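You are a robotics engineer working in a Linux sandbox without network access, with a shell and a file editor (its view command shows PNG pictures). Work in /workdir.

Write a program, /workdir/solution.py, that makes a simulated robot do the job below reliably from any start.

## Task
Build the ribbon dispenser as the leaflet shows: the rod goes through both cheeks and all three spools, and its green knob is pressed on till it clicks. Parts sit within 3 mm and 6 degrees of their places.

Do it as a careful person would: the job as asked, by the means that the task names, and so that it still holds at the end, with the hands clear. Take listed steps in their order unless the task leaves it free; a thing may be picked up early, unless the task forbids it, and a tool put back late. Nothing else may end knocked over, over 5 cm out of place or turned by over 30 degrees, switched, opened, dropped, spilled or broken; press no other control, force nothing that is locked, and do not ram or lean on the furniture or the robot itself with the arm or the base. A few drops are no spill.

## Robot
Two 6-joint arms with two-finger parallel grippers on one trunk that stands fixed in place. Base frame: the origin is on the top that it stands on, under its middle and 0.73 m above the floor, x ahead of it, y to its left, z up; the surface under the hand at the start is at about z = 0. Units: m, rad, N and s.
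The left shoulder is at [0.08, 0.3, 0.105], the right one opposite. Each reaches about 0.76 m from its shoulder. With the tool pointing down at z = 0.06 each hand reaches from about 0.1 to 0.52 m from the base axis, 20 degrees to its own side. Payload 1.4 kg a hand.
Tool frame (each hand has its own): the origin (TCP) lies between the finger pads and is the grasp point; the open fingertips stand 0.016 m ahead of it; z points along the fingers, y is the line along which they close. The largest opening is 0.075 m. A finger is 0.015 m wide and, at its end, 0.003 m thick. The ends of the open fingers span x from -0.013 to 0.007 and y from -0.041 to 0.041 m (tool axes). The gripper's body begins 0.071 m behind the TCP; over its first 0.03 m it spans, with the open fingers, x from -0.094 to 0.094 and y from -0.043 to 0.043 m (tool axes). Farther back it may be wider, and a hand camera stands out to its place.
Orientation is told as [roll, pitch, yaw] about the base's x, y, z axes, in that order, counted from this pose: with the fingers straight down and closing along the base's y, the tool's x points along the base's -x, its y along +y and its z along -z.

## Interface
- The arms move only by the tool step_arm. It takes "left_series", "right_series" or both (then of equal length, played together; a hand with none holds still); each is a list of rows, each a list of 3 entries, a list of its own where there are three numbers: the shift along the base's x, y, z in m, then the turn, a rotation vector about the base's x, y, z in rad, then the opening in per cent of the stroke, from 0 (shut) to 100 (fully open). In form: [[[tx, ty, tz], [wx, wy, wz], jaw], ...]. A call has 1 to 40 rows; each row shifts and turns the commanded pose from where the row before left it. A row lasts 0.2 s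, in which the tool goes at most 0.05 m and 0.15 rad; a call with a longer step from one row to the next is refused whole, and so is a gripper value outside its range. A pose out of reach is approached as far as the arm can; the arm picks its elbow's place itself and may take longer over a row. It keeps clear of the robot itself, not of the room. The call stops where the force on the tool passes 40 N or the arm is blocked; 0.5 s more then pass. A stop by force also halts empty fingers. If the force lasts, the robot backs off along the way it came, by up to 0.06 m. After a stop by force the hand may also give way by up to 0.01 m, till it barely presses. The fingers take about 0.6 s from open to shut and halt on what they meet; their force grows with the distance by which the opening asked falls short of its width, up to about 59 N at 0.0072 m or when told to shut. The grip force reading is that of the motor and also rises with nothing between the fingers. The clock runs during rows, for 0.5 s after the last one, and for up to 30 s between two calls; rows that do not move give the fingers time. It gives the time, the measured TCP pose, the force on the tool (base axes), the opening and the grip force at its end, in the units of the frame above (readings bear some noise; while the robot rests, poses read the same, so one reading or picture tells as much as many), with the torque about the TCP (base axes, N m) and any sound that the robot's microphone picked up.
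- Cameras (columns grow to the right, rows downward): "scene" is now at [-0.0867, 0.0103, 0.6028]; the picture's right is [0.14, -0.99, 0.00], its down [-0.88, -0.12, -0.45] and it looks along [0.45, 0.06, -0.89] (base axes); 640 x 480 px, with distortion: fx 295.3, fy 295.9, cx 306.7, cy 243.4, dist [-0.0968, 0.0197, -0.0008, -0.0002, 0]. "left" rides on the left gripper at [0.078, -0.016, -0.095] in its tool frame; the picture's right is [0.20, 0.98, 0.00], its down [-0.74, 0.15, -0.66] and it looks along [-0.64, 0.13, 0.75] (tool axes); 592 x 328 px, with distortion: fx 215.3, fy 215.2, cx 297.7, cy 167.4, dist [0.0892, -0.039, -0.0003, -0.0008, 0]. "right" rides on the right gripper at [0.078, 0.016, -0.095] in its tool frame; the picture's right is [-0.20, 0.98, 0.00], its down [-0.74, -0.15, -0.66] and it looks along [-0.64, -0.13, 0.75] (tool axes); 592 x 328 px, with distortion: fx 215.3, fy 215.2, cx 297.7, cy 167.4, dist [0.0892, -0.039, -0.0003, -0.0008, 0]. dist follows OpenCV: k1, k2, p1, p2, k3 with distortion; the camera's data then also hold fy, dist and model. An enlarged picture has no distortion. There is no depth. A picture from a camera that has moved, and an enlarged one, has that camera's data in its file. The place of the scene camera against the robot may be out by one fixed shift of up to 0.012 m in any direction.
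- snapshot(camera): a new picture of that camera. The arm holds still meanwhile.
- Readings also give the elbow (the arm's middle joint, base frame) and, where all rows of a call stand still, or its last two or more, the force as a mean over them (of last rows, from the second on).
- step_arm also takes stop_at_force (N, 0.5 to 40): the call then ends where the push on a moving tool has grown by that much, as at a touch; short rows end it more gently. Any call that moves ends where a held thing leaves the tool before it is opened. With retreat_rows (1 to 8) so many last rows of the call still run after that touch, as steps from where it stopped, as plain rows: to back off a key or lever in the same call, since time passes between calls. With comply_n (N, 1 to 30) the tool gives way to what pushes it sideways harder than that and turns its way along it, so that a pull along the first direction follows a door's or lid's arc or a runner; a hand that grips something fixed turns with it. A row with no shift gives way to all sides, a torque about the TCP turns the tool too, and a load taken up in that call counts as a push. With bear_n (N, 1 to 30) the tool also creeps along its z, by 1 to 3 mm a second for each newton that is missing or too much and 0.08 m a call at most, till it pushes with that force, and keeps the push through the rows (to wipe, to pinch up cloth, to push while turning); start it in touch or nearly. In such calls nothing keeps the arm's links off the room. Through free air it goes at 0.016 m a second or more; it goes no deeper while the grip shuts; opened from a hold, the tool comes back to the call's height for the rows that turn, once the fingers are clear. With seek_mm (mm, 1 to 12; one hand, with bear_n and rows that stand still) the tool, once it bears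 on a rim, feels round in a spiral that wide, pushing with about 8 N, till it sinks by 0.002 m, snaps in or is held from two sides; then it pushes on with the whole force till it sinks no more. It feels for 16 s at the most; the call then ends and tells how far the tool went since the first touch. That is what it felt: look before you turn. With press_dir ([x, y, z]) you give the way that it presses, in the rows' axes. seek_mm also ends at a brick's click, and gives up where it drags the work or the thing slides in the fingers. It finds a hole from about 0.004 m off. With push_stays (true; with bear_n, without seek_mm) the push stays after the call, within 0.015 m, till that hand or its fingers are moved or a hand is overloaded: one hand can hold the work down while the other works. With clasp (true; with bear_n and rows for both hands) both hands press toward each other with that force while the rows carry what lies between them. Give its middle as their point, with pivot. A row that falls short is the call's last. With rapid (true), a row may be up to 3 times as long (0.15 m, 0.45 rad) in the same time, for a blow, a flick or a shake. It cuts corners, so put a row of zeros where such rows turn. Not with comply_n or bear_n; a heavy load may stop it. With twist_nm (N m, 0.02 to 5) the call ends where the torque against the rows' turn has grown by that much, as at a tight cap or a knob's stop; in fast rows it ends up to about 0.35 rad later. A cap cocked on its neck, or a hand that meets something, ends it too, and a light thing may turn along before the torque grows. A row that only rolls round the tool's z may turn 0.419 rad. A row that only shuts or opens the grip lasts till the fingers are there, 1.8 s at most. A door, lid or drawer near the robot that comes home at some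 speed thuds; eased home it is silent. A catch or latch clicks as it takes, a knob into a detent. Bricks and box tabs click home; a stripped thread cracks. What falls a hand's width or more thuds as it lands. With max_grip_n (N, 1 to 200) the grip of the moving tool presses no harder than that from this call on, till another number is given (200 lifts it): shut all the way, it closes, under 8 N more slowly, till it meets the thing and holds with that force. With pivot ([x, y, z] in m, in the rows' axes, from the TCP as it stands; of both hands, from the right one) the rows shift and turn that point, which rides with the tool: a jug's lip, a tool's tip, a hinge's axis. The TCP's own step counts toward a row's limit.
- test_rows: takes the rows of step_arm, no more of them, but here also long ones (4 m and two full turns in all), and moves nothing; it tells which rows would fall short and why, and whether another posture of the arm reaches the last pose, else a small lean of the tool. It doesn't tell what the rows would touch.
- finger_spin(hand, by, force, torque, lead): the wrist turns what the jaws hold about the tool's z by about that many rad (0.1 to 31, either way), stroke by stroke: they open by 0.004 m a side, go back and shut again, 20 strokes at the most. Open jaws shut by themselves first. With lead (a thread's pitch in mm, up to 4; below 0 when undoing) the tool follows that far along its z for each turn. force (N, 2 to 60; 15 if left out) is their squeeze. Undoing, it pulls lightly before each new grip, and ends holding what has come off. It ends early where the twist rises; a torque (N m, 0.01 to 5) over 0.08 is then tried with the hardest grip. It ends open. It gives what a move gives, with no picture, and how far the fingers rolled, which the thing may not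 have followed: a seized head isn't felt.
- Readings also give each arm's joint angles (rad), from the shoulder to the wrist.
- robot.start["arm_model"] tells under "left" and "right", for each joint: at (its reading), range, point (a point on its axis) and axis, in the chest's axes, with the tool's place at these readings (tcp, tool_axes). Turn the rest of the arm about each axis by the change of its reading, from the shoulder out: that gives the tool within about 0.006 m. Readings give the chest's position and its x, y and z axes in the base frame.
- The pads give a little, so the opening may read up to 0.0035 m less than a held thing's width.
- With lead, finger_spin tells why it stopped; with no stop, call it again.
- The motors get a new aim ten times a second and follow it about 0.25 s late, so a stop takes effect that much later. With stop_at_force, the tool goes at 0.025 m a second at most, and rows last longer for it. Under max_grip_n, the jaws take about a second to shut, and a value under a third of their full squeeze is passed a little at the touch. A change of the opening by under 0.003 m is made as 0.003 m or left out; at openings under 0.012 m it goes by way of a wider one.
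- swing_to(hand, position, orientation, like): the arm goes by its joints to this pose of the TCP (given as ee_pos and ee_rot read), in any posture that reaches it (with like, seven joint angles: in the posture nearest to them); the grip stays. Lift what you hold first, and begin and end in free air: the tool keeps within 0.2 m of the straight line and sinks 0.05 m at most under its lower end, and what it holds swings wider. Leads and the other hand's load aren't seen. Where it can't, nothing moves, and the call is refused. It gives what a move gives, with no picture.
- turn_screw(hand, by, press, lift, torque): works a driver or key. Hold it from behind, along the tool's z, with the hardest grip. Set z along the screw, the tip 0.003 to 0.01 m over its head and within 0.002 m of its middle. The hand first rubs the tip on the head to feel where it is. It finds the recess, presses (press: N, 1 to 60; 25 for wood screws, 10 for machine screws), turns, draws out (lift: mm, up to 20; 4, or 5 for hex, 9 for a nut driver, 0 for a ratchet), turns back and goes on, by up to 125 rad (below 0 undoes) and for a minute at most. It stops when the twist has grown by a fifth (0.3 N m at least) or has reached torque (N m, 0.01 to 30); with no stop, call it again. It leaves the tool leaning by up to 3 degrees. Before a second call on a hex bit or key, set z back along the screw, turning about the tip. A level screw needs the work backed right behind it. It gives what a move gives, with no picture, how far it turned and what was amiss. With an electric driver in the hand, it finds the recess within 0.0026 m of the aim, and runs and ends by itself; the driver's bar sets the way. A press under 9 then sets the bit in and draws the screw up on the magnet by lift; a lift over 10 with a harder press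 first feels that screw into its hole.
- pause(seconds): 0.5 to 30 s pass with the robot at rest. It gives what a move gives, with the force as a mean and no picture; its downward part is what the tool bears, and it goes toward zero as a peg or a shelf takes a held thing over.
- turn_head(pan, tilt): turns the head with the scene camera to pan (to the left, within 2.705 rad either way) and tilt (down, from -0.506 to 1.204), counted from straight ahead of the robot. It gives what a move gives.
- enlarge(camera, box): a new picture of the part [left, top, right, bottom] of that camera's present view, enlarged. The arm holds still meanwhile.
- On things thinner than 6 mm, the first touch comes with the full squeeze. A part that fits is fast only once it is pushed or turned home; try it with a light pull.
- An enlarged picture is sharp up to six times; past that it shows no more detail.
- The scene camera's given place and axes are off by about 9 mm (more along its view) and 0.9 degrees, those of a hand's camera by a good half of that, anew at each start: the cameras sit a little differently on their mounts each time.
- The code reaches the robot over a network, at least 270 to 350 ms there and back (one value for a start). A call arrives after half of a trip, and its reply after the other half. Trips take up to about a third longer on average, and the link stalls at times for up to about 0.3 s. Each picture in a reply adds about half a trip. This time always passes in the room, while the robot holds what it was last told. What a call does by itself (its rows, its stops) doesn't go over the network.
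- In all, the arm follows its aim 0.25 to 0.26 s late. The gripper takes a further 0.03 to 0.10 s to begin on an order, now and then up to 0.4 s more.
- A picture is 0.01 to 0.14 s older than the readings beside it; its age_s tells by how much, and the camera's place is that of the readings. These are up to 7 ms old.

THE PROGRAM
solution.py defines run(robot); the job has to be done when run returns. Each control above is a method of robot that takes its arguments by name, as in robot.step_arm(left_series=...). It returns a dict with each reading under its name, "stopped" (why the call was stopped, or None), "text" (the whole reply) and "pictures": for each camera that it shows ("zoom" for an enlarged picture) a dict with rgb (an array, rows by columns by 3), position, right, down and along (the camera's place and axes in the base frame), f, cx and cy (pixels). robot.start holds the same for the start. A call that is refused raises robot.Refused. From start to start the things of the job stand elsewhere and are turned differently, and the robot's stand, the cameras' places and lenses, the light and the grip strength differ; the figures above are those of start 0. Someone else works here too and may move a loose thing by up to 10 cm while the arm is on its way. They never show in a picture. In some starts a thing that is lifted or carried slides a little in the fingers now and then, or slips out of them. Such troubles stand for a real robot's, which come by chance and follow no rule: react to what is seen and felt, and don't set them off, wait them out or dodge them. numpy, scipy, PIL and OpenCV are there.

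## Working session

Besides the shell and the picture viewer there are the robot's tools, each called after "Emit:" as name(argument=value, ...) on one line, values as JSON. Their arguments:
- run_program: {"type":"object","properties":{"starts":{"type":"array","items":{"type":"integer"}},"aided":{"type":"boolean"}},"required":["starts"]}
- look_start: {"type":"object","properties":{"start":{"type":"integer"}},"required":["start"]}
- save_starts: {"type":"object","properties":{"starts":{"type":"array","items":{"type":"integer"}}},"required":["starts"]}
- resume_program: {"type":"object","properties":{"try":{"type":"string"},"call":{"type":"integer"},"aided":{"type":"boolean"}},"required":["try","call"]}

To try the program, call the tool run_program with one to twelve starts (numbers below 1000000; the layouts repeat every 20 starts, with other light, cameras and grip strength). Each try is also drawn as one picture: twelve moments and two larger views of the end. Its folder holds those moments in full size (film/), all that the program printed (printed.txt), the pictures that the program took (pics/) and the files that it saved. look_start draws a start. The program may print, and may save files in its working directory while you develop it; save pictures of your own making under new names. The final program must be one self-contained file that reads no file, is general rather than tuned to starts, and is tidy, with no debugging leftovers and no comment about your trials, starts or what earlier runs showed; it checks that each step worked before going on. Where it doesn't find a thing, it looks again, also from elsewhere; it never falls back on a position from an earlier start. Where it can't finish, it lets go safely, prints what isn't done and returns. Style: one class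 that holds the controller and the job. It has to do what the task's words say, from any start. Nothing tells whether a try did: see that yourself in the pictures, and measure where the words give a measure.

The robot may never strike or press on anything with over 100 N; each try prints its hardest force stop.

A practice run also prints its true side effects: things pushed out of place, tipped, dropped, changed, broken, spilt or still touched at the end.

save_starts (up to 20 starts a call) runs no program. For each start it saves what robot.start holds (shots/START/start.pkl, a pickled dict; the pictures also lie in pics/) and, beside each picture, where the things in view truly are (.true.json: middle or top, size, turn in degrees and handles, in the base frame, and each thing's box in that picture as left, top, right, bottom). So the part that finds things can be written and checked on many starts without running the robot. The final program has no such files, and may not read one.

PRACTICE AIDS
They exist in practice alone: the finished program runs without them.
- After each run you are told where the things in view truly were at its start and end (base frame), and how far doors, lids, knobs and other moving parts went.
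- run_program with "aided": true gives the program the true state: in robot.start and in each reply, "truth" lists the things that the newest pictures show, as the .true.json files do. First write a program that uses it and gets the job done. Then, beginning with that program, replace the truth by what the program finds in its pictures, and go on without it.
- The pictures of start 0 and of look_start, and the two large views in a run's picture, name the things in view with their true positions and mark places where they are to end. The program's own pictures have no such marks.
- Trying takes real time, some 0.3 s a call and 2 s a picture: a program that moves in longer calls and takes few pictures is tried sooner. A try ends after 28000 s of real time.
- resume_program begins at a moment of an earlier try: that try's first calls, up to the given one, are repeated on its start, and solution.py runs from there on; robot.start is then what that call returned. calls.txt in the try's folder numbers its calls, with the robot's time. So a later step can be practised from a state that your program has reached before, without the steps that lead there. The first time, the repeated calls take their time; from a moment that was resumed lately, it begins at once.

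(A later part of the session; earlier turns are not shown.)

```bash
cd /workdir && sed -E 's/ (red|yellow|blue):[^)]*\)//g; s/ +/ /g' runs/032_start75/log.txt | cut -c1-260 | sed -n 25,110p
```

```text
[30 45] step 4 r [213.2 27.6 81.9] F[-0.4 -0.3 -1.5] g61.9/0 
[31 50] step 18 r [ 220.9 -408.2 129.1] F[ 2.2 -0.9 1.8] g61.9/0 
[32 50] lock base [388, 388, 109]
[32 50] fit s32 base:97(-1.5 0.3 -0.6 y0.1)
[33 50] lock rod rest [619, 619]
[33 50] fit s33 rod rest:100(-0.6 -0.3 0.0 y0.1) rod:83(-0.8 -0.5 0.2) knob:75(-1.4 0.1 -0.3)
[34 50] lock rack [520, 519]
[34 50] fit s34 rack:91(-1.9 0.2 -0.6 y-0.1) c1:79(-1.5 -0.2 -0.1 y-0.2) c2:87(-1.5 -0.2 -0.1 y-0.1)
[35 50] lock spool rest [805, 797]
[35 50] fit s35 spool rest:75
[36 50] CHECKPOINT cheek 1
[37 50] test left hand would fall short: row 10 (row 10: the arm would meet the robot's body; short by 0.014 m and 0.0 rad; no clear posture reaches the last pose from here; it does with the tool turned by [0.227,
[38 50] test left hand would fall short: row 10 (row 10: the arm would meet the robot's body; short by 0.016 m and 0.0 rad; no clear posture reaches the last pose from here; it does with the tool turned by [0.209,
[39 50] test right hand would fall short: row 11 (row 11: the arm would meet the other arm; short by 0.023 m and 0.0 rad; no clear posture reaches the last pose from here; it does with the tool turned by [0.192, 0
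[40 50] carry cheek 1 right 1.5816437752877663 grip 4 0.03
[41 64] step 31 r [122.2 196.4 117.9] F[-1. 0.3 0.5] g74.9/0 
[42 66] step 6 r [122.3 196.5 117.2] F[ 0.8 0.2 -0.3] g74.9/0 STOP the arm can: row 2 (row 2: the arm would meet the other arm; short by 0.004 m and 0.017 rad)
[42 66] TROUBLE RuntimeError('the right hand did not get to its place') 
[42 66] CHECKPOINT trouble
[43 72] step 28 r [ 219.5 -413.5 125.7] F[ 2.1 -1.1 -0.1] g74.9/0 
[44 72] lock base [390, 390]
[44 72] fit s44 base:97(-1.5 0.3 -0.6 y0.1)
[45 72] lock rod rest [620, 619]
[45 72] fit s45 rod rest:100(-0.6 -0.3 0.0 y0.1) rod:83(-0.8 -0.5 0.1) knob:75(-1.4 0.1 -0.2)
[46 72] lock rack [521, 520]
[46 72] fit s46 rack:91(-2.0 0.2 -0.5 y-0.2) c1:79(-1.5 -0.3 -0.0 y-0.2) c2:89(-1.5 -0.2 -0.0 y-0.1)
[47 72] lock spool rest [798, 797]
[47 72] fit s47 spool rest:76
[48 72] CHECKPOINT cheek 1
[49 72] test left hand would fall short: row 10 (row 10: the arm would meet the robot's body; short by 0.014 m and 0.0 rad; no clear posture reaches the last pose from here; it does with the tool turned by [0.227,
[50 72] test left hand would fall short: row 9 (row 9: the arm would meet the robot's body; short by 0.016 m and 0.0 rad; no clear posture reaches the last pose from here; it does with the tool turned by [0.227, 0
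[51 72] test right hand would fall short: row 9, 10, 11 (row 9: the arm would meet the other arm; short by 0.007 m and 0.017 rad; no clear posture reaches the last pose from here; it does with the tool turned by [
[52 72] carry cheek 1 right 1.9869139113317558 grip 4 0.03
[53 86] step 31 r [122.6 196.3 112.8] F[ 0. -0.9 0.1] g74.9/0 
[54 87] step 6 r [123.2 196.6 109.9] F[1.5 3.3 1.4] g74.9/0 STOP the arm can: row 2 (row 2: the arm would meet the other arm; short by 0.004 m and 0.017 rad)
[54 87] TROUBLE RuntimeError('the right hand did not get to its place') 
[54 87] CHECKPOINT trouble
[55 94] step 28 r [ 216.3 -410.7 130.4] F[0.9 0.6 0.9] g74.9/0 
[56 94] lock base [390, 390]
[56 94] fit s56 base:97(-1.5 0.3 -0.6 y0.1)
[57 94] lock rod rest [619, 619]
[57 94] fit s57 rod rest:100(-0.6 -0.3 0.0 y0.1) rod:83(-0.8 -0.5 0.1) knob:74(-1.4 0.1 -0.2)
[58 94] lock rack [519, 518]
[58 94] fit s58 rack:91(-2.0 0.2 -0.5 y-0.2) c1:78(-1.5 -0.3 -0.0 y-0.2) c2:89(-1.5 -0.2 0.0 y-0.1)
[59 94] lock spool rest [798, 795]
[59 94] fit s59 spool rest:75
[60 94] CHECKPOINT cheek 1
[61 94] test left hand would fall short: row 10 (row 10: the arm would meet the robot's body; short by 0.014 m and 0.0 rad; no clear posture reaches the last pose from here; it does with the tool turned by [0.227,
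[62 94] test left hand would fall short: row 9 (row 9: the arm would meet the robot's body; short by 0.016 m and 0.0 rad; no clear posture reaches the last pose from here; it does with the tool turned by [0.227, 0
[63 94] test right hand would fall short: row 10, 11 (row 10: the arm would meet the other arm; short by 0.011 m and 0.0 rad; no clear posture reaches the last pose from here; it does with the tool turned by [0.08
[64 94] carry cheek 1 right 2.2673170750069245 grip 5 0.03
[65 108] step 30 r [120.6 194.7 120.5] F[0.3 3. 1.3] g74.9/0 
[66 110] step 6 r [120.1 195.3 117.1] F[-0.2 0.7 0.8] g74.9/0 
[66 110] sag (-1.1 -0.3 1.3 | 0.1 0.1 -0.1) miss (-1.9 -0.4 2.2 | 0.1 0.1 -0.1)
[68 110] lock rack [374, 374]
[68 110] lock right hand [384, 384, 136]
[68 110] lock cheek 1 [179, 170]
[68 110] fit s67,r68 rack:82,77(-2.0 0.2 -0.5 y-0.1) c1:90,94(-1.3 -0.1 -0.0 y-0.3) c2:96,97(-1.2 -0.2 -0.2 y-0.3)
[68 110] hand right (-4.4 -3.6 -0.5 | -0.3 0.4 0.1) error (6.5 -12.3 -6.8 | -3.0 0.6 -1.1) [1.475, 0.552, 1.201, 0.843, 1.721, 0.29] 8.0
[69 115] step 9 r [125. 201.2 80.3] F[-1.3 -3.8 -0.7] g30.0/0 STOP the arm can: row 8 (row 8: the arm would meet the robot's body; short by 0.003 m and 0.0 rad)
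[69 115] TROUBLE RuntimeError('the right hand did not get to its place') 
[69 115] CHECKPOINT trouble
[70 116] step 1 r [125.3 201.1 80.6] F[-0.6 0.1 0.2] g30.0/0 
[71 117] step 1 r [125. 200.5 79.5] F[-0.3 -1.1 0.3] g38.0/0 
[72 119] step 4 r [125. 198.1 113.9] F[-0.3 -2.3 -1.1] g38.0/0 
[73 126] step 28 r [ 221.1 -414.3 123.2] F[ 1.8 -1. 2. ] g38.0/0 
[74 126] lock base [393, 393]
[74 126] fit s74 base:98(-1.5 0.3 -0.6 y0.1)
[75 126] lock rod rest [617, 617]
[75 126] fit s75 rod rest:100(-0.6 -0.3 0.0 y0.1) rod:83(-0.8 -0.5 0.2) knob:74(-1.4 0.1 -0.2)
[76 126] lock rack [510, 510]
[76 126] fit s76 rack:91(-2.0 0.2 -0.5 y-0.2) c1:78(-1.3 -0.2 -0.0 y-0.2) c2:88(-1.5 -0.2 0.0 y-0.1)
[77 126] lock spool rest [798, 792]
[77 126] fit s77 spool rest:75
[78 126] CHECKPOINT cheek 1
[79 126] test left hand would fall short: row 10 (row 10: the arm would meet the robot's body; short by 0.014 m and 0.0 rad; no clear posture reaches the last pose from here; it does with the tool turned by [0.227,
[80 126] test left hand would fall short: row 10 (row 10: the arm would meet the robot's body; short by 0.016 m and 0.0 rad; no clear posture reaches the last pose from here; it does with the tool turned by [0.227,
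[81 126] test left hand would fall short: row 11 (row 11: the arm would meet the robot's body; short by 0.015 m and 0.0 rad; no clear posture reaches the last pose from here; it does with the tool turned by [0.227,
[83 126] carry cheek 1 right 2.3659348071040815 grip 4 0.03
[84 140] step 31 r [127.6 198.4 113.7] F[-0.3 1.3 1.4] g74.9/0 
[85 142] step 6 r [129.8 198.3 110. ] F[ 0.4 -1.3 0.1] g74.9/0 
[85 142] sag (1.8 -1.0 -2.6 | -0.1 -0.0 -0.0) miss (2.9 -1.8 -4.2 | -0.2 -0.1 -0.0)
[87 142] lock rack [408, 364, 364]
[87 142] lock right hand [456, 456]
[87 142] lock cheek 1 [270, 203, 201]
[87 142] fit s86,r87 rack:80,94(-2.0 0.2 -0.5 y-0.1) c1:94,94(-1.2 -0.0 0.0 y-0.4) c2:89,95(-1.3 -0.2 -0.1 y-0.2)
```

View /workdir/runs/032_start75/film.png

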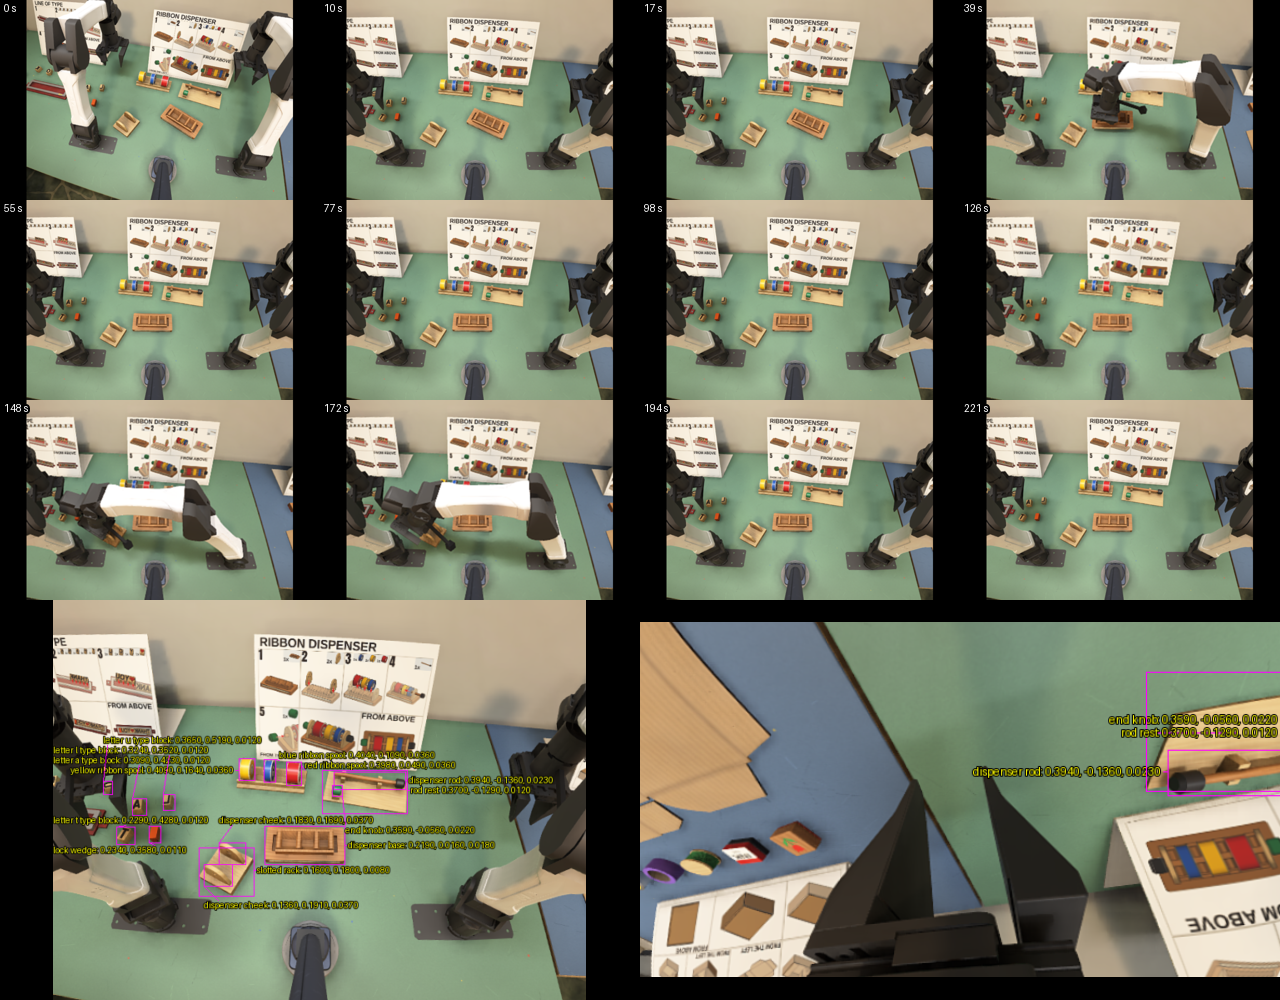

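```bash
cd /workdir && cat src/e_arms.py src/a_geometry.py
```

```text
# ---------------------------------------------------------------- arms

HANDS = ("left", "right")
CAMERAS = ("scene", *HANDS)
JOINTS = [0, 1, 3, 4, 5, 6]
STROKE = 0.075
STIFFNESS = np.array([80, 80, 80, 10, 10, 10])     # of the joints, N m / rad


def other_hand(hand):
    return HANDS[hand == "left"]


def tool_axes(yaw, tilt):
    """Fingers down, then leant away from the hand's camera by tilt, then turned about the vertical (degrees)."""
    return rot(Z * yaw * DEG) @ rot(-Y * tilt * DEG) @ DOWN


def arm_model(model, chest):
    return SimpleNamespace(rest=np.array(model["at"])[JOINTS], limits=np.array(model["range"])[JOINTS],
                           points=np.array(model["point"])[JOINTS] + chest, axes=unit(np.array(model["axis"])[JOINTS]),
                           tool=frame(np.array(model["tcp"]) + chest, rot(rotvec(np.array(model["tool_axes"]).T))))


def forward(arm, angles):
    """Tool poses, Jacobians and joint places for rows of joint angles."""
    moved = np.tile(np.eye(4), (len(angles), 1, 1))
    points, axes = [], []
    for point, axis, turn in zip(arm.points, arm.axes, (angles - arm.rest).T):
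        points.append(moved[:, :3, :3] @ point + moved[:, :3, 3])
        axes.append(moved[:, :3, :3] @ axis)
        joint = np.tile(np.eye(4), (len(angles), 1, 1))
        joint[:, :3, :3] = rot(turn[:, None] * axis)
        joint[:, :3, 3] = point - joint[:, :3, :3] @ point
        moved = moved @ joint
    tool, points, axes = moved @ arm.tool, np.stack(points, 1), np.stack(axes, 1)
    return tool, np.concatenate([np.cross(axes, tool[:, None, :3, 3] - points), axes], 2).transpose(0, 2, 1), points


def solve_arm(arm, poses):
    """Joint angles for tool poses, and how far each set stays inside its limits (below 0: out of reach)."""
    poses = np.reshape(poses, (-1, 4, 4))
    wrists = poses[:, :3, :3] @ apply(inverse(arm.tool), arm.points[4]) + poses[:, :3, 3]
    bearing = heading((wrists - arm.points[0]).T) - heading(arm.points[4] - arm.points[0])
    angles = np.tile(arm.rest, (len(poses), 1))
    angles[:, 0] += bearing * np.sign(arm.axes[0, 2])
    left_over = forward(arm, angles)[0][:, :3, :3].transpose(0, 2, 1) @ poses[:, :3, :3]
    roll = np.arctan2(left_over[:, 1, 0] - left_over[:, 0, 1], left_over[:, 0, 0] + left_over[:, 1, 1])
    angles[:, 5] += roll * np.sign(arm.axes[5] @ arm.tool[:3, 2])
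    for _ in range(16):
        tool, jacobian, _ = forward(arm, angles)
        miss = np.c_[poses[:, :3, 3] - tool[:, :3, 3], rotvec(poses[:, :3, :3] @ tool[:, :3, :3].transpose(0, 2, 1))]
        if np.abs(miss).max() < 1e-5:
            break
        across = jacobian.transpose(0, 2, 1)
        step = np.linalg.solve(across @ jacobian + 1e-5 * np.eye(6), across @ miss[..., None])[..., 0]
        angles += step * np.minimum(1, 0.4 / (np.abs(step).max(1, keepdims=True) + 1e-9))
    angles[:, 5] = wrap(angles[:, 5])
    margin = np.minimum(angles - arm.limits[:, 0], arm.limits[:, 1] - angles).min(1)
    margin = np.min([margin, angles[:, 2] - 0.3, angles[:, 1] + 0.78], 0)
    return angles, np.where(np.abs(miss).max(1) < 1e-3, margin, -1.0)


def arm_shape(arm, angles):
    """Shoulder, upper arm and forearm in the world's frame."""
    points = forward(arm, angles[None])[2][0] / MM
    points = [points[0] * [1, 1, 0], *points[1:5]]
    ball = 34 * np.vstack([np.eye(3), -np.eye(3)]) @ rot(Z * (heading(points[3] - points[0]) + np.pi / 4)).T
    return union(*[solid(np.vstack([a + ball, b + ball]), "other", False) for a, b in zip(points, points[1:])])


def clearance(points, scene):
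    """How near any of these points comes to the table or to a thing."""
    nearest = points[:, 2].min()
    for thing in scene:
        local = apply(inverse(where(thing)), points)
        for part in thing.shape.solids:
            near = local[np.linalg.norm(local - part.middle, axis=1) < part.radius + max(nearest, 0)]
            if len(near):
                nearest = min(nearest, (near @ part.planes[:, :3].T + part.planes[:, 3]).max(1).min())
    return nearest
from types import SimpleNamespace

import cv2
import numpy as np
from scipy.spatial import ConvexHull
from scipy.spatial.transform import Rotation

MM = 1e-3
DEG = np.pi / 180
X, Y, Z = np.eye(3)
DOWN = np.diag([-1.0, 1.0, -1.0])


# ---------------------------------------------------------------- poses

def rot(vector):
    return Rotation.from_rotvec(vector).as_matrix()


def rotvec(matrix):
    return Rotation.from_matrix(matrix).as_rotvec()


def frame(position=(0, 0, 0), axes=None):
    pose = np.eye(4)
    pose[:3, 3] = position
    if axes is not None:
        pose[:3, :3] = axes
    return pose


def inverse(pose):
    return frame(-pose[:3, :3].T @ pose[:3, 3], pose[:3, :3].T)


def apply(pose, points):
    return np.asarray(points, float) @ pose[:3, :3].T + pose[:3, 3]


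def nudge(pose, twist):
    """Shifts a pose and turns it about its own origin, both in the world's axes."""
    return frame(pose[:3, 3] + twist[:3], rot(twist[3:]) @ pose[:3, :3])


def twist_to(pose, goal):
    return np.r_[goal[:3, 3] - pose[:3, 3], rotvec(goal[:3, :3] @ pose[:3, :3].T)]


def unit(vector):
    return vector / np.maximum(np.linalg.norm(vector, axis=-1, keepdims=True), 1e-12)


def wrap(angle, period=2 * np.pi):
    return (angle + period / 2) % period - period / 2


def heading(vector):
    return np.arctan2(vector[1], vector[0])


def grid(*ranges):
    return np.stack(np.meshgrid(*ranges, indexing="ij"), -1).reshape(-1, len(ranges))


def turn_between(a, b):
    """The smallest turn that takes direction a to direction b."""
    axis = np.cross(a, b)
    return rot(unit(axis) * np.arctan2(np.linalg.norm(axis), a @ b))


# ---------------------------------------------------------------- shapes
# A shape is a few convex solids and points along the edges that a camera may see. Sizes are in mm.

def edge_points(a, b, spacing=2.0):
    count = max(1, int(round(np.linalg.norm(b - a) / spacing)))
    share = (np.arange(count) + 0.5) / count
    return np.c_[(a + share[:, None] * (b - a)) * MM, np.tile(unit(b - a), (count, 1))]


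def solid(corners, colour, outlined=True):
    """A convex solid. Its gentle edges keep both face normals, since they show only in outline."""
    hull = ConvexHull(np.array(corners, float))
    edges = [np.zeros((0, 12))]
    for face, others in enumerate(hull.neighbors if outlined else []):
        for k, other in enumerate(others):
            near, far = hull.equations[[face, other], :3]
            if other < face or near @ far > 0.99999:
                continue
            points = edge_points(*hull.points[np.delete(hull.simplices[face], k)])
            normals = np.r_[near, far] if near @ far > np.cos(20 * DEG) else np.zeros(6)
            edges.append(np.c_[points, np.tile(normals, (len(points), 1))])
    planes = np.unique(np.round(hull.equations, 4), axis=0) * [1, 1, 1, MM]
    corners = hull.points[hull.vertices] * MM
    middle = (corners.min(0) + corners.max(0)) / 2
    body = SimpleNamespace(planes=planes, colour=colour, corners=corners, middle=middle,
                           radius=np.linalg.norm(corners - middle, axis=1).max())
    return SimpleNamespace(solids=[body], edges=np.vstack(edges))


def drawn(points):
    """A closed line on a surface, such as the rim of a hole."""
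    points = np.array(points, float)
    edges = np.vstack([edge_points(a, b) for a, b in zip(points, np.roll(points, -1, 0))])
    return SimpleNamespace(solids=[], edges=np.c_[edges, np.zeros((len(edges), 6))])


def union(*shapes):
    return SimpleNamespace(solids=[s for shape in shapes for s in shape.solids],
                           edges=np.vstack([shape.edges for shape in shapes]))


def prism(outline, axis, low, high, colour, outlined=True):
    return solid([np.insert(np.array(p, float), axis, w) for p in outline for w in (low, high)], colour, outlined)


def rectangle(half_x, half_y, x=0.0, y=0.0):
    return [(x + a * half_x, y + b * half_y) for a, b in ((1, 1), (-1, 1), (-1, -1), (1, -1))]


def ring(x, radius, sides=40):
    return [(x, radius * np.cos(a), radius * np.sin(a)) for a in np.arange(sides) * 2 * np.pi / sides]


def lathe(profile, colour):
    return solid([p for x, radius in profile for p in ring(x, radius)], colour)


def mirrored(outline):
    return list(outline) + [(-a, b) for a, b in outline]
```

```bash
cd /workdir && sed -E 's/ (red|yellow|blue):[^)]*\)//g; s/ +/ /g' runs/032_start68/log.txt | awk '/CHECKPOINT rod$/{p=1} p' | grep -vE "sag \(|step [0-9] r" | cut -c1-240 | head -110
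```

```text
[187 355] CHECKPOINT rod
[189 355] carry rod right 1.8320621715574505 grip 0 0.046
[190 360] step 17 l [208.9 412. 131.6] F[2.2 0.2 1.3] g25.8/0 
[194 364] lock rod rest [691, 688]
[194 364] lock right hand [490, 490, 179]
[194 364] lock rod [454, 451]
[194 364] fit s193,r194 rod rest:92,85(-0.5 0.1 -0.1 y0.5) rod:80,90(-0.4 -0.4 -0.1) knob:42,41(-1.4 0.5 0.2)
[194 364] hand right (3.9 0.1 0.5 | 1.1 -0.2 -0.3) error (0.4 0.3 1.5 | 0.4 1.5 -0.2) [-0.117, 0.454, 1.477, 1.407, 0.984, -1.97] 6.8
[196 370] lock right hand [227, 224]
[196 370] fit r196 rod rest:76(-0.5 -0.1 -0.0 y0.3) rod:59(-0.7 -0.4 -0.2) knob:-(-0.9 0.2 0.0)
[196 370] hand right (-0.1 0.3 0.8 | -0.1 -0.4 0.1) error (0.3 0.6 2.1 | 0.3 1.1 -0.1) [-0.115, 0.473, 1.639, 1.222, 0.998, -1.967] 4.0
[198 374] step 1 {'max_grip_n': 200} r [ 416.3 -285.4 28.2] F[-2. 0.6 -0.4] g22.5/59 
[200 378] step 11 r [ 246. -260.5 57.1] F[ 0.6 -0.4 0.3] g22.5/59 
[201 383] step 20 l [366.7 40.7 120.3] F[-1.2 1.1 -1. ] g74.6/0 
[201 383] CHECKPOINT rod held
[208 387] lock base [937, 934]
[208 387] lock left hand [578, 570]
[208 387] lock right hand [124, 123, 51]
[208 387] lock rod [443, 441]
[208 387] fit s206,l207,r208 base:90,85,87(-0.6 0.2 -0.5 y-0.1) c1:97,88,-(-0.5 0.2 0.0 y-0.0) c2:77,87,86(-0.5 0.2 -0.2 y0.3) rod:91,87,35(-1.2 0.1 -0.0 t91)
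[208 387] hand left (0.4 2.1 2.2 | -0.4 -0.9 0.5) error (-0.8 -3.0 2.9 | -1.5 -1.8 -0.8) [0.559, 0.449, 1.309, 1.304, 0.976, -1.386] 8.0
[208 387] hand right (-0.6 -2.6 -4.7 | 0.1 0.7 0.3) error (0.1 -1.1 -0.8 | 0.3 1.8 0.2) [-0.03, -0.307, 2.386, 1.063, 0.974, -1.604] 7.1
[208 387] TIP 92 (0, 0) [93.09 -0.83 -3.48] [-0.31 0.56] [247.43 15.21]
[215 395] lock base [949, 939]
[215 395] lock left hand [585, 584]
[215 395] lock right hand [117, 115]
[215 395] lock rod [435, 434]
[215 395] fit s213,l214,r215 base:91,82,81(-0.7 0.2 -0.5 y-0.2) c1:97,90,-(-0.6 0.2 -0.0 y-0.1) c2:78,85,89(-0.7 0.1 -0.0 y0.4) rod:88,88,40(-1.0 0.5 0.0)
[215 395] hand left (-0.0 -0.1 -0.0 | -0.0 -0.0 -0.1) error (-0.8 -3.1 2.9 | -1.5 -1.8 -0.9) [0.559, 0.449, 1.309, 1.304, 0.976, -1.386] 2.8
[215 395] hand right (-0.4 0.0 0.4 | -0.1 -0.4 0.1) error (-0.1 -1.4 -0.6 | 0.0 1.5 0.3) [0.028, -0.333, 2.384, 1.033, 0.969, -1.534] 3.1
[215 395] TIP 83 (0, 0) [81.68 1.6 1.74] [-0.32 0.45] [247.34 15.18]
[221 401] lock base [960, 944]
[221 401] lock left hand [581, 581]
[221 401] lock right hand [133, 132]
[221 401] lock rod [443, 442]
[221 401] fit s219,l220,r221 base:91,86,79(-0.7 0.2 -0.5 y-0.2) c1:97,89,-(-0.5 0.2 -0.0 y-0.0) c2:78,84,85(-0.7 0.2 -0.1 y0.4) rod:95,89,36(-1.6 0.8 0.7)
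[221 401] hand left (-0.0 0.1 -0.1 | -0.0 0.0 0.0) error (-0.8 -3.0 2.8 | -1.5 -1.8 -0.8) [0.559, 0.449, 1.309, 1.304, 0.976, -1.386] 2.8
[221 401] hand right (0.4 0.1 0.1 | -0.2 0.2 -0.0) error (0.4 -1.4 -0.6 | -0.2 1.6 0.3) [0.063, -0.321, 2.382, 1.021, 0.969, -1.503] 3.0
[221 401] TIP 75 (0, 0) [75.39 0.34 0.35] [0.1 0.51] [247.34 15.19]
[228 410] lock base [937, 916]
[228 410] lock left hand [590, 588]
[228 410] lock rod [318, 318]
[228 410] fit s227,l228 base:89,85(-0.6 0.2 -0.5 y-0.1) c1:98,89(-0.5 0.1 0.0 y-0.1) c2:69,84(-0.7 0.7 0.2 y-0.3) rod:78,87(-1.5 1.3 -0.3 t91)
[228 410] hand left (-0.1 -0.2 0.3 | 0.1 -0.1 -0.1) error (-0.9 -3.2 3.1 | -1.5 -1.9 -0.9) [0.559, 0.449, 1.309, 1.304, 0.976, -1.386] 2.8
[228 410] TIP 63 (0, 0) [61.87 -0.6 -0.75] [0.03 0.57] [247.36 15.19]
[233 416] lock base [926, 924]
[233 416] lock left hand [582, 580]
[233 416] lock rod [329, 328]
[233 416] fit s232,l233 base:89,85(-0.6 0.2 -0.5 y-0.2) c1:98,91(-0.5 0.1 -0.0 y-0.1) c2:80,81(-0.9 -0.3 0.1 y-0.1 t1) rod:70,86(-1.5 2.4 0.7 t91)
[233 416] hand left (-0.0 -0.0 0.1 | 0.0 -0.0 -0.0) error (-0.9 -3.3 3.2 | -1.4 -2.0 -0.9) [0.559, 0.449, 1.309, 1.304, 0.976, -1.386] 2.8
[233 416] TIP 54 (0, 0) [54.79 -0.56 -0.87] [0.06 0.63] [247.37 15.19]
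[240 423] lock base [919, 915]
[240 423] lock left hand [576, 565]
[240 423] lock rod [282, 282]
[240 423] fit s239,l240 base:89,86(-0.7 0.2 -0.5 y-0.2) c1:96,83(-0.5 0.2 0.0 y-0.2) c2:78,84(-0.9 -0.3 0.1 y-0.2 t1) rod:74,84(-1.4 2.7 0.5 t91)
[240 423] hand left (0.1 -0.1 0.1 | 0.0 -0.0 -0.0) error (-0.8 -3.4 3.3 | -1.4 -2.0 -1.0) [0.559, 0.449, 1.309, 1.304, 0.976, -1.386] 2.8
[240 423] TIP 42 (0, 0) [42.49 -0.55 -0.21] [0.12 0.73] [247.35 15.22]
[249 433] lock base [879, 876]
[249 433] lock left hand [575, 571]
[249 433] lock rod [246, 246, 246, 246, 246, 246]
[249 433] fit s248,l249 base:91,86(-0.7 0.2 -0.5 y-0.2) c1:93,87(-0.5 0.1 -0.0 y-0.2) c2:78,81(-1.0 -0.2 0.1 y-0.1 t2) rod:58,84(-0.9 2.7 -0.1 t91)
[249 433] hand left (-0.2 -0.2 0.1 | 0.1 -0.1 -0.0) error (-1.0 -3.5 3.3 | -1.4 -2.0 -1.0) [0.559, 0.449, 1.309, 1.304, 0.976, -1.386] 2.8
[249 433] TIP 23 (0, 0) [23.5 -0.81 -0.75] [-0.06 0.68] [247.3 15.2]
[256 442] lock base [921, 902]
[256 442] lock left hand [571, 568]
[256 442] lock rod [205, 204, 204, 204, 203, 203]
[256 442] fit s255,l256 base:91,86(-0.7 0.2 -0.5 y-0.2) c1:97,84(-0.5 0.1 -0.0 y-0.2) c2:79,85(-1.1 -0.2 -0.9 y-0.2 t2) rod:69,77(-1.0 3.9 0.0)
[256 442] hand left (0.0 0.0 -0.0 | -0.0 0.0 0.0) error (-1.0 -3.5 3.3 | -1.4 -2.0 -1.0) [0.559, 0.449, 1.309, 1.304, 0.976, -1.386] 2.8
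[256 442] TIP 11 (0, 0) [10.29 -1.38 -0.51] [0.29 0.63] [247.32 15.17]
[267 454] lock base [1083, 1081]
[267 454] lock left hand [556, 554]
[267 454] lock rod [153, 153, 153, 153, 152, 152]
[267 454] fit s266,l267 base:93,86(-0.7 0.2 -0.5 y-0.1) c1:93,83(-0.6 0.1 -0.0 y-0.1) c2:76,84(-0.8 -0.2 -0.8 y-0.2 t2) rod:48,64(-0.9 4.6 -0.1 t91)
[267 454] hand left (-0.2 -0.0 -0.0 | 0.0 -0.0 0.0) error (-1.2 -3.5 3.2 | -1.4 -2.0 -0.9) [0.559, 0.449, 1.309, 1.304, 0.976, -1.386] 2.8
[267 454] TIP -14 (0, 0) [-13.45 -0.37 -1.37] [0.21 1.09] [247.32 15.17]
[274 462] lock base [1085, 1071]
[274 462] lock left hand [561, 558]
[274 462] lock rod [132, 131, 131, 130, 130, 130]
[274 462] fit s273,l274 base:92,85(-0.7 0.1 -0.5 y-0.2) c1:98,88(-0.5 0.1 -0.0 y-0.2) c2:35,88(-1.6 -0.6 -1.8 y-0.3 t2) rod:61,53(-1.2 4.7 -0.0)
[274 462] hand left (0.1 -0.2 -0.3 | 0.0 0.1 -0.0) error (-1.1 -3.7 2.9 | -1.3 -1.9 -1.0) [0.559, 0.449, 1.309, 1.304, 0.976, -1.386] 2.8
[274 462] TIP -26 (0, 0) [-26.57 0.66 0.73] [0.01 0.44] [247.3 15.12]
[287 477] lock base [1209, 1208]
[287 477] lock left hand [539, 539]
[287 477] lock rod [68, 67, 66, 66, 38, 32]
[287 477] fit s286,l287 base:95,87(-0.7 0.1 -0.6 y-0.1) c1:93,85(-0.6 0.1 -0.1 y-0.1) c2:89,83(-0.8 -0.2 -0.8 y-0.1 t2) rod:46,17(-1.6 6.1 0.1)
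[287 477] hand left (0.0 0.2 -0.0 | -0.0 0.0 0.1) error (-1.1 -3.5 2.8 | -1.4 -1.9 -0.9) [0.559, 0.449, 1.309, 1.304, 0.976, -1.386] 2.8
[287 477] TIP -57 (0, 0) [-56.95 -1.17 -0.76] [0.25 0.86] [247.27 15.13]
[294 485] lock base [1179, 1178]
[294 485] lock left hand [546, 546]
[294 485] lock rod [52, 52, 52, 51, 51, 49]
[294 485] fit s293,l294 base:93,84(-0.7 0.1 -0.5 y-0.2) c1:93,83(-1.4 0.2 -0.1 y-0.1) c2:56,94(-1.8 -0.7 -0.8 y-0.9 t2) rod:52,45(-1.9 5.0 0.5)
[294 485] hand left (0.1 -0.4 0.2 | 0.1 -0.0 -0.1) error (-0.9 -3.8 3.0 | -1.3 -1.9 -1.0) [0.559, 0.449, 1.309, 1.304, 0.976, -1.386] 2.8
[294 485] TIP -69 (0, 0) [-68.93 0.06 0.47] [-0.14 0.31] [247.28 15.1 ]
[301 493] lock base [1190, 1182]
[301 493] lock left hand [537, 533]
[301 493] lock rod [68, 67, 65, 23, 21, 18]
[301 493] fit s300,l301 base:94,86(-0.8 0.1 -0.5 y-0.2) c1:96,85(-1.7 0.5 -0.0 y-0.1 t1) c2:54,93(-2.1 -0.7 -0.9 y-0.8 t2) rod:36,18(-1.7 6.2 0.3 t91)
[301 493] hand left (-0.2 0.3 -0.2 | -0.1 0.0 0.1) error (-1.1 -3.5 2.7 | -1.4 -1.8 -0.9) [0.559, 0.449, 1.309, 1.304, 0.976, -1.386] 2.8
[301 493] TROUBLE RuntimeError('the rod is not where it was') 
[301 493] CHECKPOINT trouble
[302 501] step 20 l [211.9 407.4 133. ] F[1.5 0.3 0.3] g74.6/0 
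[359 561] step 11 r [ 423.9 -287.4 67.1] F[-0.1 -0.1 -0.3] g22.5/60 
[362 563] lock rod rest [404, 403]
[362 563] lock right hand [244, 244, 98]
[362 563] lock rod [53, 52, 52, 51, 51, 30]
[362 563] fit s361,r362 rod rest:85,85(-0.6 0.1 -0.1 y0.3) knob:41,23(-1.3 0.6 0.2) rod:22,5(-2.8 1.0 0.4 t91)
[362 563] hand right (0.5 3.0 6.3 | 0.2 -0.7 -0.3) error (0.1 0.8 2.1 | 0.5 1.0 -0.0) [-0.124, 0.476, 1.531, 1.347, 1.007, -1.983] 8.0
[362 563] TROUBLE in put_back: the rod is not where it was
[370 584] step 28 r [ 211.9 -410.6 128.1] F[ 0.3 -0.8 0.7] g30.5/0 
[371 584] lock base [61, 58, 44]
```

```bash
cd /workdir && cat src/c_vision.py
```

```text
# ---------------------------------------------------------------- pictures

COLOURS = ["other", "wood", "white", "grey", "black", "red", "yellow", "blue", "green", "table"]


def ramp(value, none, full):
    return np.clip((value - none) / (full - none), 0, 1)


def log_colour(rgb):
    """Log brightness, redness and blueness."""
    level = np.log(rgb.astype(np.float32) + 8)
    return np.stack([level[..., 1], level[..., 0] - level[..., 1], level[..., 2] - level[..., 1]], -1)


def table_colour(rgb, before=None):
    """The green table's colour in this picture; all other colours are judged against it."""
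    tone = log_colour(cv2.resize(rgb, None, fx=0.25, fy=0.25, interpolation=cv2.INTER_AREA)).reshape(-1, 3)
    if before is None:
        table = (tone[:, 1] < -0.05) & (tone[:, 2] < -0.03) & (tone[:, 0] > 4.2)
    else:
        table = (np.abs(tone[:, 1:] - before[1:]).max(1) < 0.09) & (tone[:, 0] > 4.0)
    if table.mean() < 0.06:
        return np.array([5.1, -0.17, -0.2]) if before is None else before
    return np.median(tone[table], 0)


def likeness(tone, rgb):
    """How well each pixel fits each of COLOURS, from 0 to 1."""
    light, red, blue = tone[..., 0], tone[..., 1], tone[..., 2]
    glare = ramp(rgb[..., 0], 246, 252)
    grey = ramp(red, -0.08, 0.02) * ramp(red, 0.45, 0.33) * ramp(blue, -0.15, -0.03) * ramp(blue, 0.5, 0.35)
    black = grey * ramp(light, -0.35, -0.65)
    wood = ramp(red, 0.06, 0.2) * ramp(red, 1.1, 0.85) * np.maximum(ramp(blue, 0.12, 0.0), ramp(light, 0.1, 0.3))
    return np.stack([
        1 - 0.8 * np.maximum(black, 0.7 * wood),
        np.maximum(wood, glare),
        ramp(red, 0.0, 0.08) * ramp(red, 0.6, 0.4) * ramp(blue, -0.2, -0.08) * ramp(light, -1.1, -0.7),
        grey * ramp(light, 0.1, -0.1) * ramp(light, -1.2, -0.9),
        black,
        ramp(red, 0.55, 0.8) * ramp(blue, -0.3, -0.1),
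        ramp(red, 0.0, 0.12) * ramp(red, 0.8, 0.6) * ramp(blue, -0.2, -0.45),
        ramp(blue, 0.22, 0.42) * ramp(red, 0.35, 0.2),
        ramp(red, -0.1, -0.25) * ramp(blue, 0.25, 0.1),
        ramp(np.abs(red), 0.16, 0.08) * ramp(np.abs(blue), 0.22, 0.12) * ramp(light, -1.2, -0.8)], -1)


def camera_pose(picture):
    axes = np.array([picture["right"], picture["down"], picture["along"]]).T
    return frame(picture["position"], Rotation.from_matrix(axes).as_matrix())


def lens_matrix(picture):
    return np.array([[picture["f"], 0, picture["cx"]], [0, picture.get("fy", picture["f"]), picture["cy"]], [0, 0, 1]])


def make_view(picture, camera):
    """A picture without lens distortion, ready for measuring; camera is the body that took it."""
    rgb, lens = np.ascontiguousarray(picture["rgb"]), lens_matrix(picture)
    if picture.get("dist") is not None:
        rgb = cv2.undistort(rgb, lens, np.array(picture["dist"], float))
    return SimpleNamespace(rgb=rgb, smooth=cv2.GaussianBlur(rgb.astype(np.float32), (0, 0), 0.6), layers={},
                           table=table_colour(rgb, camera.table), camera=camera, size=np.array(rgb.shape[1::-1]),
                           focal=np.diag(lens)[:2].copy(), centre=lens[:2, 2])


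def layer(view, blur):
    """Tone (3 channels) and colour likeness of the smoothed picture."""
    if blur not in view.layers:
        smooth = cv2.GaussianBlur(view.rgb.astype(np.float32), (0, 0), blur)
        tone = (log_colour(smooth) - view.table).astype(np.float32)
        view.layers[blur] = tone, likeness(tone, smooth).astype(np.float32)
    return view.layers[blur]


def project(view, points):
    local = apply(inverse(where(view.camera)), points)
    return local[..., :2] / np.maximum(local[..., 2:], 1e-3) * view.focal + view.centre


def rays(view, pixels):
    flat = (np.asarray(pixels, float) - view.centre) / view.focal
    return unit(np.concatenate([flat, np.ones(flat.shape[:-1] + (1,))], -1)) @ where(view.camera)[:3, :3].T


def zoom_box(camera, points, margin):
    """The part of a camera's picture that holds these points with a margin round them."""
    size = np.array(camera.picture["rgb"].shape[1::-1])
    local = apply(inverse(where(camera)), points)
    local = np.vstack([local + margin * np.array([a, a, 0]) for a in (1, -1)])
    flat = np.clip(local[:, :2] / np.maximum(local[:, 2:], 0.02), -1.4, 1.4)
    pixels = cv2.projectPoints(np.c_[flat, np.ones(len(flat))], np.zeros(3), np.zeros(3), lens_matrix(camera.picture),
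                               np.array(camera.picture["dist"], float))[0].reshape(-1, 2).clip(0, size)
    half = size * np.clip((np.ptp(pixels, axis=0) / size).max(), 1 / 6, 1) / 2
    middle = np.clip((pixels.min(0) + pixels.max(0)) / 2, half, size - half)
    return np.rint(np.r_[middle - half, middle + half]).astype(int).tolist()


# ---------------------------------------------------------------- fitting shapes to pictures
# A body (part, hand or camera) rides on a parent or stands in the world. Its slack says how far it may be from
# where it is expected, along and about its own axes.

def slack(shift, turn):
    return np.r_[np.broadcast_to(shift, 3) * MM, np.broadcast_to(turn, 3) * DEG] + 1e-7


def attach(thing, parent, pose, play):
    thing.parent, thing.slack = parent, play
    thing.local = thing.expected = pose if parent is None else inverse(where(parent)) @ pose
    return thing


def body(name, shape, parent, pose, play):
    return attach(SimpleNamespace(name=name, shape=shape, seen=0.0, count=0), parent, pose, play)


def where(thing):
    return np.eye(4) if thing is None else where(thing.parent) @ thing.local


def lineage(thing):
    return [] if thing is None else [thing] + lineage(thing.parent)


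def rides_on(thing, carrier):
    return any(link is carrier for link in lineage(thing))


def remember(things):
    return [(thing, dict(vars(thing))) for thing in things]


def restore(memory):
    for thing, state in memory:
        vars(thing).update(state)


def corners(thing):
    return apply(where(thing), np.vstack([part.corners for part in thing.shape.solids]))


def cast(eye, directions, scene, inset=0.0):
    """Distance to the first solid along each ray, that solid's colour, and how far its face there looks up."""
    distance, upward = np.full(len(directions), np.inf), np.ones(len(directions))
    colour = np.zeros(len(directions), int)
    for thing in scene:
        pose, solids = where(thing), thing.shape.solids
        origin, local = apply(inverse(pose), eye), directions @ pose[:3, :3]
        middles = np.array([part.middle for part in solids]) - origin
        passes = (middles @ local.T) ** 2 > ((middles ** 2).sum(1) - [part.radius ** 2 for part in solids])[:, None]
        for k in np.flatnonzero(passes.any(1)):
            near, planes = np.flatnonzero(passes[k]), solids[k].planes
            rate = local[near] @ planes[:, :3].T + 1e-12
            reach = -(planes[:, :3] @ origin + planes[:, 3] + inset) / rate
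            face = np.where(rate < 0, reach, -np.inf).argmax(1)
            enter = reach[np.arange(len(near)), face]
            hit = (enter < np.where(rate >= 0, reach, np.inf).min(1)) & (enter > 0) & (enter < distance[near])
            distance[near[hit]] = enter[hit]
            colour[near[hit]] = COLOURS.index(solids[k].colour)
            upward[near[hit]] = planes[face[hit], :3] @ pose[2, :3]
    return distance, colour, upward


def visible_edges(view, things, scene, margin, most=600, least=1.0):
    """The edge points of things that show in a view, with the colours and shades due on their two sides."""
    camera, found = where(view.camera), []
    eye = camera[:3, 3]
    for owner, thing in enumerate(things):
        pose, edges = where(thing), thing.shape.edges
        sight = edges[:, :3] - apply(inverse(pose), eye)
        edges = edges[(sight * edges[:, 6:9]).sum(1) * (sight * edges[:, 9:]).sum(1) <= 0]
        points = apply(pose, edges[:, :3])
        pixels = project(view, points)
        along = project(view, apply(pose, edges[:, :3] + MM * edges[:, 3:6])) - pixels
        depth = (points - eye) @ camera[:3, 2]
        keep = ((pixels > 3) & (pixels < view.size - 4)).all(1) & (depth > 0.02)
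        keep = np.flatnonzero(keep & (np.linalg.norm(along, axis=1) * depth > 0.25 * MM * view.focal[0]))
        keep = keep[np.linspace(0, len(keep) - 1, min(most, len(keep))).astype(int)]
        found.append((points[keep], pixels[keep], unit(along[keep])[:, ::-1] * [1, -1], np.full(len(keep), owner)))
    found = [np.concatenate(column) for column in zip(*found)]
    clear = cast(eye, unit(found[0] - eye), scene, 0.12 * MM)[0] > np.linalg.norm(found[0] - eye, axis=1)
    points, pixels, normal, owner = (column[clear] for column in found)
    across = normal * margin * (least + (1 - least) * (0.618 * np.arange(len(points)) % 1))[:, None]
    beside = rays(view, np.vstack([pixels - across, pixels + across]))
    _, sides, upward = (values.reshape(2, -1) for values in cast(eye, beside, scene))
    shows = (sides != COLOURS.index("black")).any(0)
    return SimpleNamespace(points=points[shows], pixels=pixels[shows], normal=normal[shows], owner=owner[shows],
                           across=across[shows], sides=sides.T[shows], shading=(upward[1] - upward[0])[shows])


def weighted(edges):
    """Lets edges of a rare direction count for more."""
    edges.weight = ((edges.normal @ edges.normal.T) ** 16).sum(1) ** -0.6
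    return edges


def contrast(step):
    return np.sqrt(step[..., 0] ** 2 + 6 * step[..., 1] ** 2 + 3 * step[..., 2] ** 2)


def edge_score(view, pixels, edges, blur):
    """How well the colours and shades on both sides of the edges agree with the picture, for rows of places."""
    tone, like = layer(view, blur)
    lights, colours, inside = [], 0.0, True
    for sign, own, other in ((-1, *edges.sides.T), (1, *edges.sides.T[::-1])):
        spot = np.rint(pixels + sign * edges.across).astype(np.int32)
        inside = inside & ((spot >= 0) & (spot < view.size)).all(-1)
        index = (spot[..., 1] * view.size[0] + spot[..., 0]) * inside
        lights.append(np.take(tone, 3 * index))
        colours = colours + (np.take(like, index * len(COLOURS) + own) - np.take(like, index * len(COLOURS) + other))
    step = np.clip((lights[1] - lights[0]) / 0.3, -1, 1)
    shades = 0.5 * step * np.clip(edges.shading / 0.3, -1, 1) + 0.3 * np.abs(step)
    score = np.where(edges.sides[:, 0] == edges.sides[:, 1], shades, colours) * inside
    return score @ edges.weight / (edges.weight.sum() + 4)


def search(views, things, scene, mover, spread, gaps=(12, 7, 4), seed=0):
    """Moves one body, with all that rides on it, to where the things' edges fit the views best."""
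    random, start, pose = np.random.default_rng(seed), mover.local, where(mover)
    riding, size = rides_on(views[0].camera, mover), 40 + 35 * int((spread > 1e-4).sum())
    twists = random.normal(size=(size, 6)) * spread * np.linspace(0, 1.5, size)[:, None] ** 0.5
    for gap in gaps:
        before, after = (pose, where(mover)) if riding else (where(mover), pose)
        outlines = [weighted(visible_edges(view, things, scene, gap, 130 + 500 // len(things), 0.25)) for view in views]
        score, trial = np.full(size, -np.inf), twists
        for _ in range(8):
            shifts, turns = trial[:, None, :3], rot(trial[:, 3:])
            new = -0.002 * np.square(trial / spread).sum(1)
            for view, edges in zip(views, outlines):
                points = apply(inverse(before), edges.points)
                moved = (points - shifts) @ turns if riding else points @ turns.transpose(0, 2, 1) + shifts
                new += edge_score(view, project(view, apply(after, moved)), edges, 1 + gap / 16)
            twists, score = np.where((new > score)[:, None], trial, twists), np.maximum(new, score)
            leaders = twists[np.argsort(-score)[random.integers(size // 6, size=size)]]
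            trial = twists + random.uniform(0.2, 0.9, (size, 1)) * (leaders - twists) + \
                random.uniform(0.05, 0.7, (size, 1)) * (random.permutation(twists) - random.permutation(twists))
        best = twists[score.argmax()]
        mover.local = start @ frame(best[:3], rot(best[3:]))


def sample(image, spots):
    spots = spots.astype(np.float32)
    return cv2.remap(image, spots[..., 0], spots[..., 1], cv2.INTER_LINEAR, borderMode=cv2.BORDER_REPLICATE)


def find_edges(view, edges, reach):
    """Looks across each edge point for the real edge: its offset in pixels and how clear it is."""
    if not len(edges.points):
        return np.zeros((2, 0))
    steps = np.arange(-reach - 3, reach + 3.1, 0.5)
    line = edges.pixels[:, None] + steps[:, None] * edges.normal[:, None]
    along = edges.normal[:, None, ::-1] * [1, -1]
    rgb = sum(sample(view.smooth, line + shift * along) for shift in (-3, -1.5, 0, 1.5, 3)) / 5
    tone = log_colour(rgb) - view.table
    like, rows = likeness(tone, rgb), np.arange(len(rgb))
    fit = like[rows, :-12, edges.sides[:, 0]] * like[rows, 12:, edges.sides[:, 1]]
    level = (rgb[:, 2:-10] + rgb[:, 10:-2]) / 2 + 8
    slope = (rgb[:, 8:-4] - rgb[:, 4:-8]) / level
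    slope = np.stack([slope[..., 1], slope[..., 0] - slope[..., 1], slope[..., 2] - slope[..., 1]], -1)
    same = (edges.sides[:, 0] == edges.sides[:, 1])[:, None]
    strength = contrast(slope)
    clear = fit * ramp(strength, np.where(same, 0.025, 0.06), np.where(same, 0.14, 0.35))
    middle = strength[:, 1:-1]
    peak = (middle >= strength[:, :-2]) & (middle > strength[:, 2:])
    offsets = steps[7:-7]
    merit = peak * clear[:, 1:-1] * middle ** 0.5 * np.exp(-0.5 * (offsets / (0.6 * reach)) ** 2)
    k = merit.argmax(1)
    low, top, high = strength[rows, k], strength[rows, k + 1], strength[rows, k + 2]
    fraction = np.clip((high - low) / np.maximum(2 * (2 * top - low - high), 1e-6), -0.5, 0.5)
    return offsets[k] + 0.5 * fraction, (peak * clear[:, 1:-1])[rows, k]


def refine(views, things, scene, reaches=(6, 4, 2.5), free=None):
    """Fits the free bodies (else the things, cameras and their carriers) to the views; notes how much was seen."""
    free = free or [link for end in things + [view.camera for view in views] for link in lineage(end)]
    bodies = {b.name: b for b in free}
    slot = {name: slice(6 * i, 6 * i + 6) for i, name in enumerate(bodies)}
    spread = np.concatenate([b.slack for b in bodies.values()])
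    for reach in reaches:
        measures = []
        for index, view in enumerate(views):
            eye, axes = where(view.camera)[:3, 3], where(view.camera)[:3, :3]
            edges = visible_edges(view, things, scene, 3)
            local = (edges.points - eye) @ axes
            pull = edges.normal * view.focal / local[:, 2:]
            pull = np.c_[pull, -(pull * local[:, :2]).sum(1) / local[:, 2]] @ axes.T
            row = np.zeros((len(local), len(spread)))
            for name, b in bodies.items():
                sign = np.array([float(rides_on(thing, b)) - rides_on(view.camera, b) for thing in things])
                own = sign[edges.owner, None] * pull @ where(b)[:3, :3]
                row[:, slot[name]] = np.c_[own, np.cross(apply(inverse(where(b)), edges.points), own)]
            measures.append((row * spread, *find_edges(view, edges, reach), edges.owner, np.full(len(row), index)))
        rows, offsets, weights, owners, sources = (np.concatenate(column) for column in zip(*measures))
        drift = np.concatenate([twist_to(frame(), inverse(b.expected) @ b.local) for b in bodies.values()]) / spread
        step = np.zeros(len(spread))
        for scale in np.linspace(reach / 2, max(0.7, reach / 5), 6):
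            weight = 0.3 * weights / (1 + ((offsets - rows @ step) / scale) ** 2) ** 2
            firmness = rows.T @ (rows * weight[:, None]) + np.eye(len(spread))
            step = np.linalg.solve(firmness, rows.T @ (weight * offsets) - drift)
        for name, b in bodies.items():
            twist = (step * spread)[slot[name]]
            b.local = b.local @ frame(twist[:3], rot(twist[3:]))
    found = ramp(weights, 0.05, 0.4) * (np.abs(offsets - rows @ step) < 1.3)
    for owner, thing in enumerate(things):
        parts = [found[(owners == owner) & (sources == index)] for index in range(len(views))]
        thing.count = found[owners == owner].sum()
        thing.seen = thing.count / max((owners == owner).sum(), 10)
        thing.seen_by = {view.camera.name: (part.sum(), len(part)) for view, part in zip(views, parts)}


def is_amiss(*things):
    """Whether the last fit found too little of what should have shown of these things."""
    found, due = np.sum([counts for thing in things for counts in thing.seen_by.values()], 0)
    return found < 0.35 * due - 8


def lock_on(views, things, scene, mover, spreads):
    """Fits one body to the views from where it is, and after searches till two fits agree; keeps the best fit."""
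    free = [mover] + [thing for thing in things if thing.parent is not None and thing is not mover]
    start, fits = remember([mover, *things]), []
    for seed, spread in enumerate([None, *spreads]):
        restore(start)
        if spread is not None:
            search(views, things, scene, mover, spread, seed=seed)
        refine(views, things, scene, free=free)
        stray = np.abs(twist_to(frame(), inverse(mover.expected) @ mover.local) / mover.slack)[mover.slack > MM].max(initial=0)
        merit = sum(thing.count for thing in things) / (1 + 0.3 * ramp(stray, 1.5, 3.5))
        fits.append((merit, max(thing.seen for thing in things), remember([mover, *things])))
        fits.sort(key=lambda fit: -fit[0])
        if seed and fits[0][1] > 0.7 and (seed > 1 or fits[1][0] > 0.95 * fits[0][0]):
            break
    note("   lock", mover.name, [int(fit[0]) for fit in fits])
    restore(fits[0][2])
```

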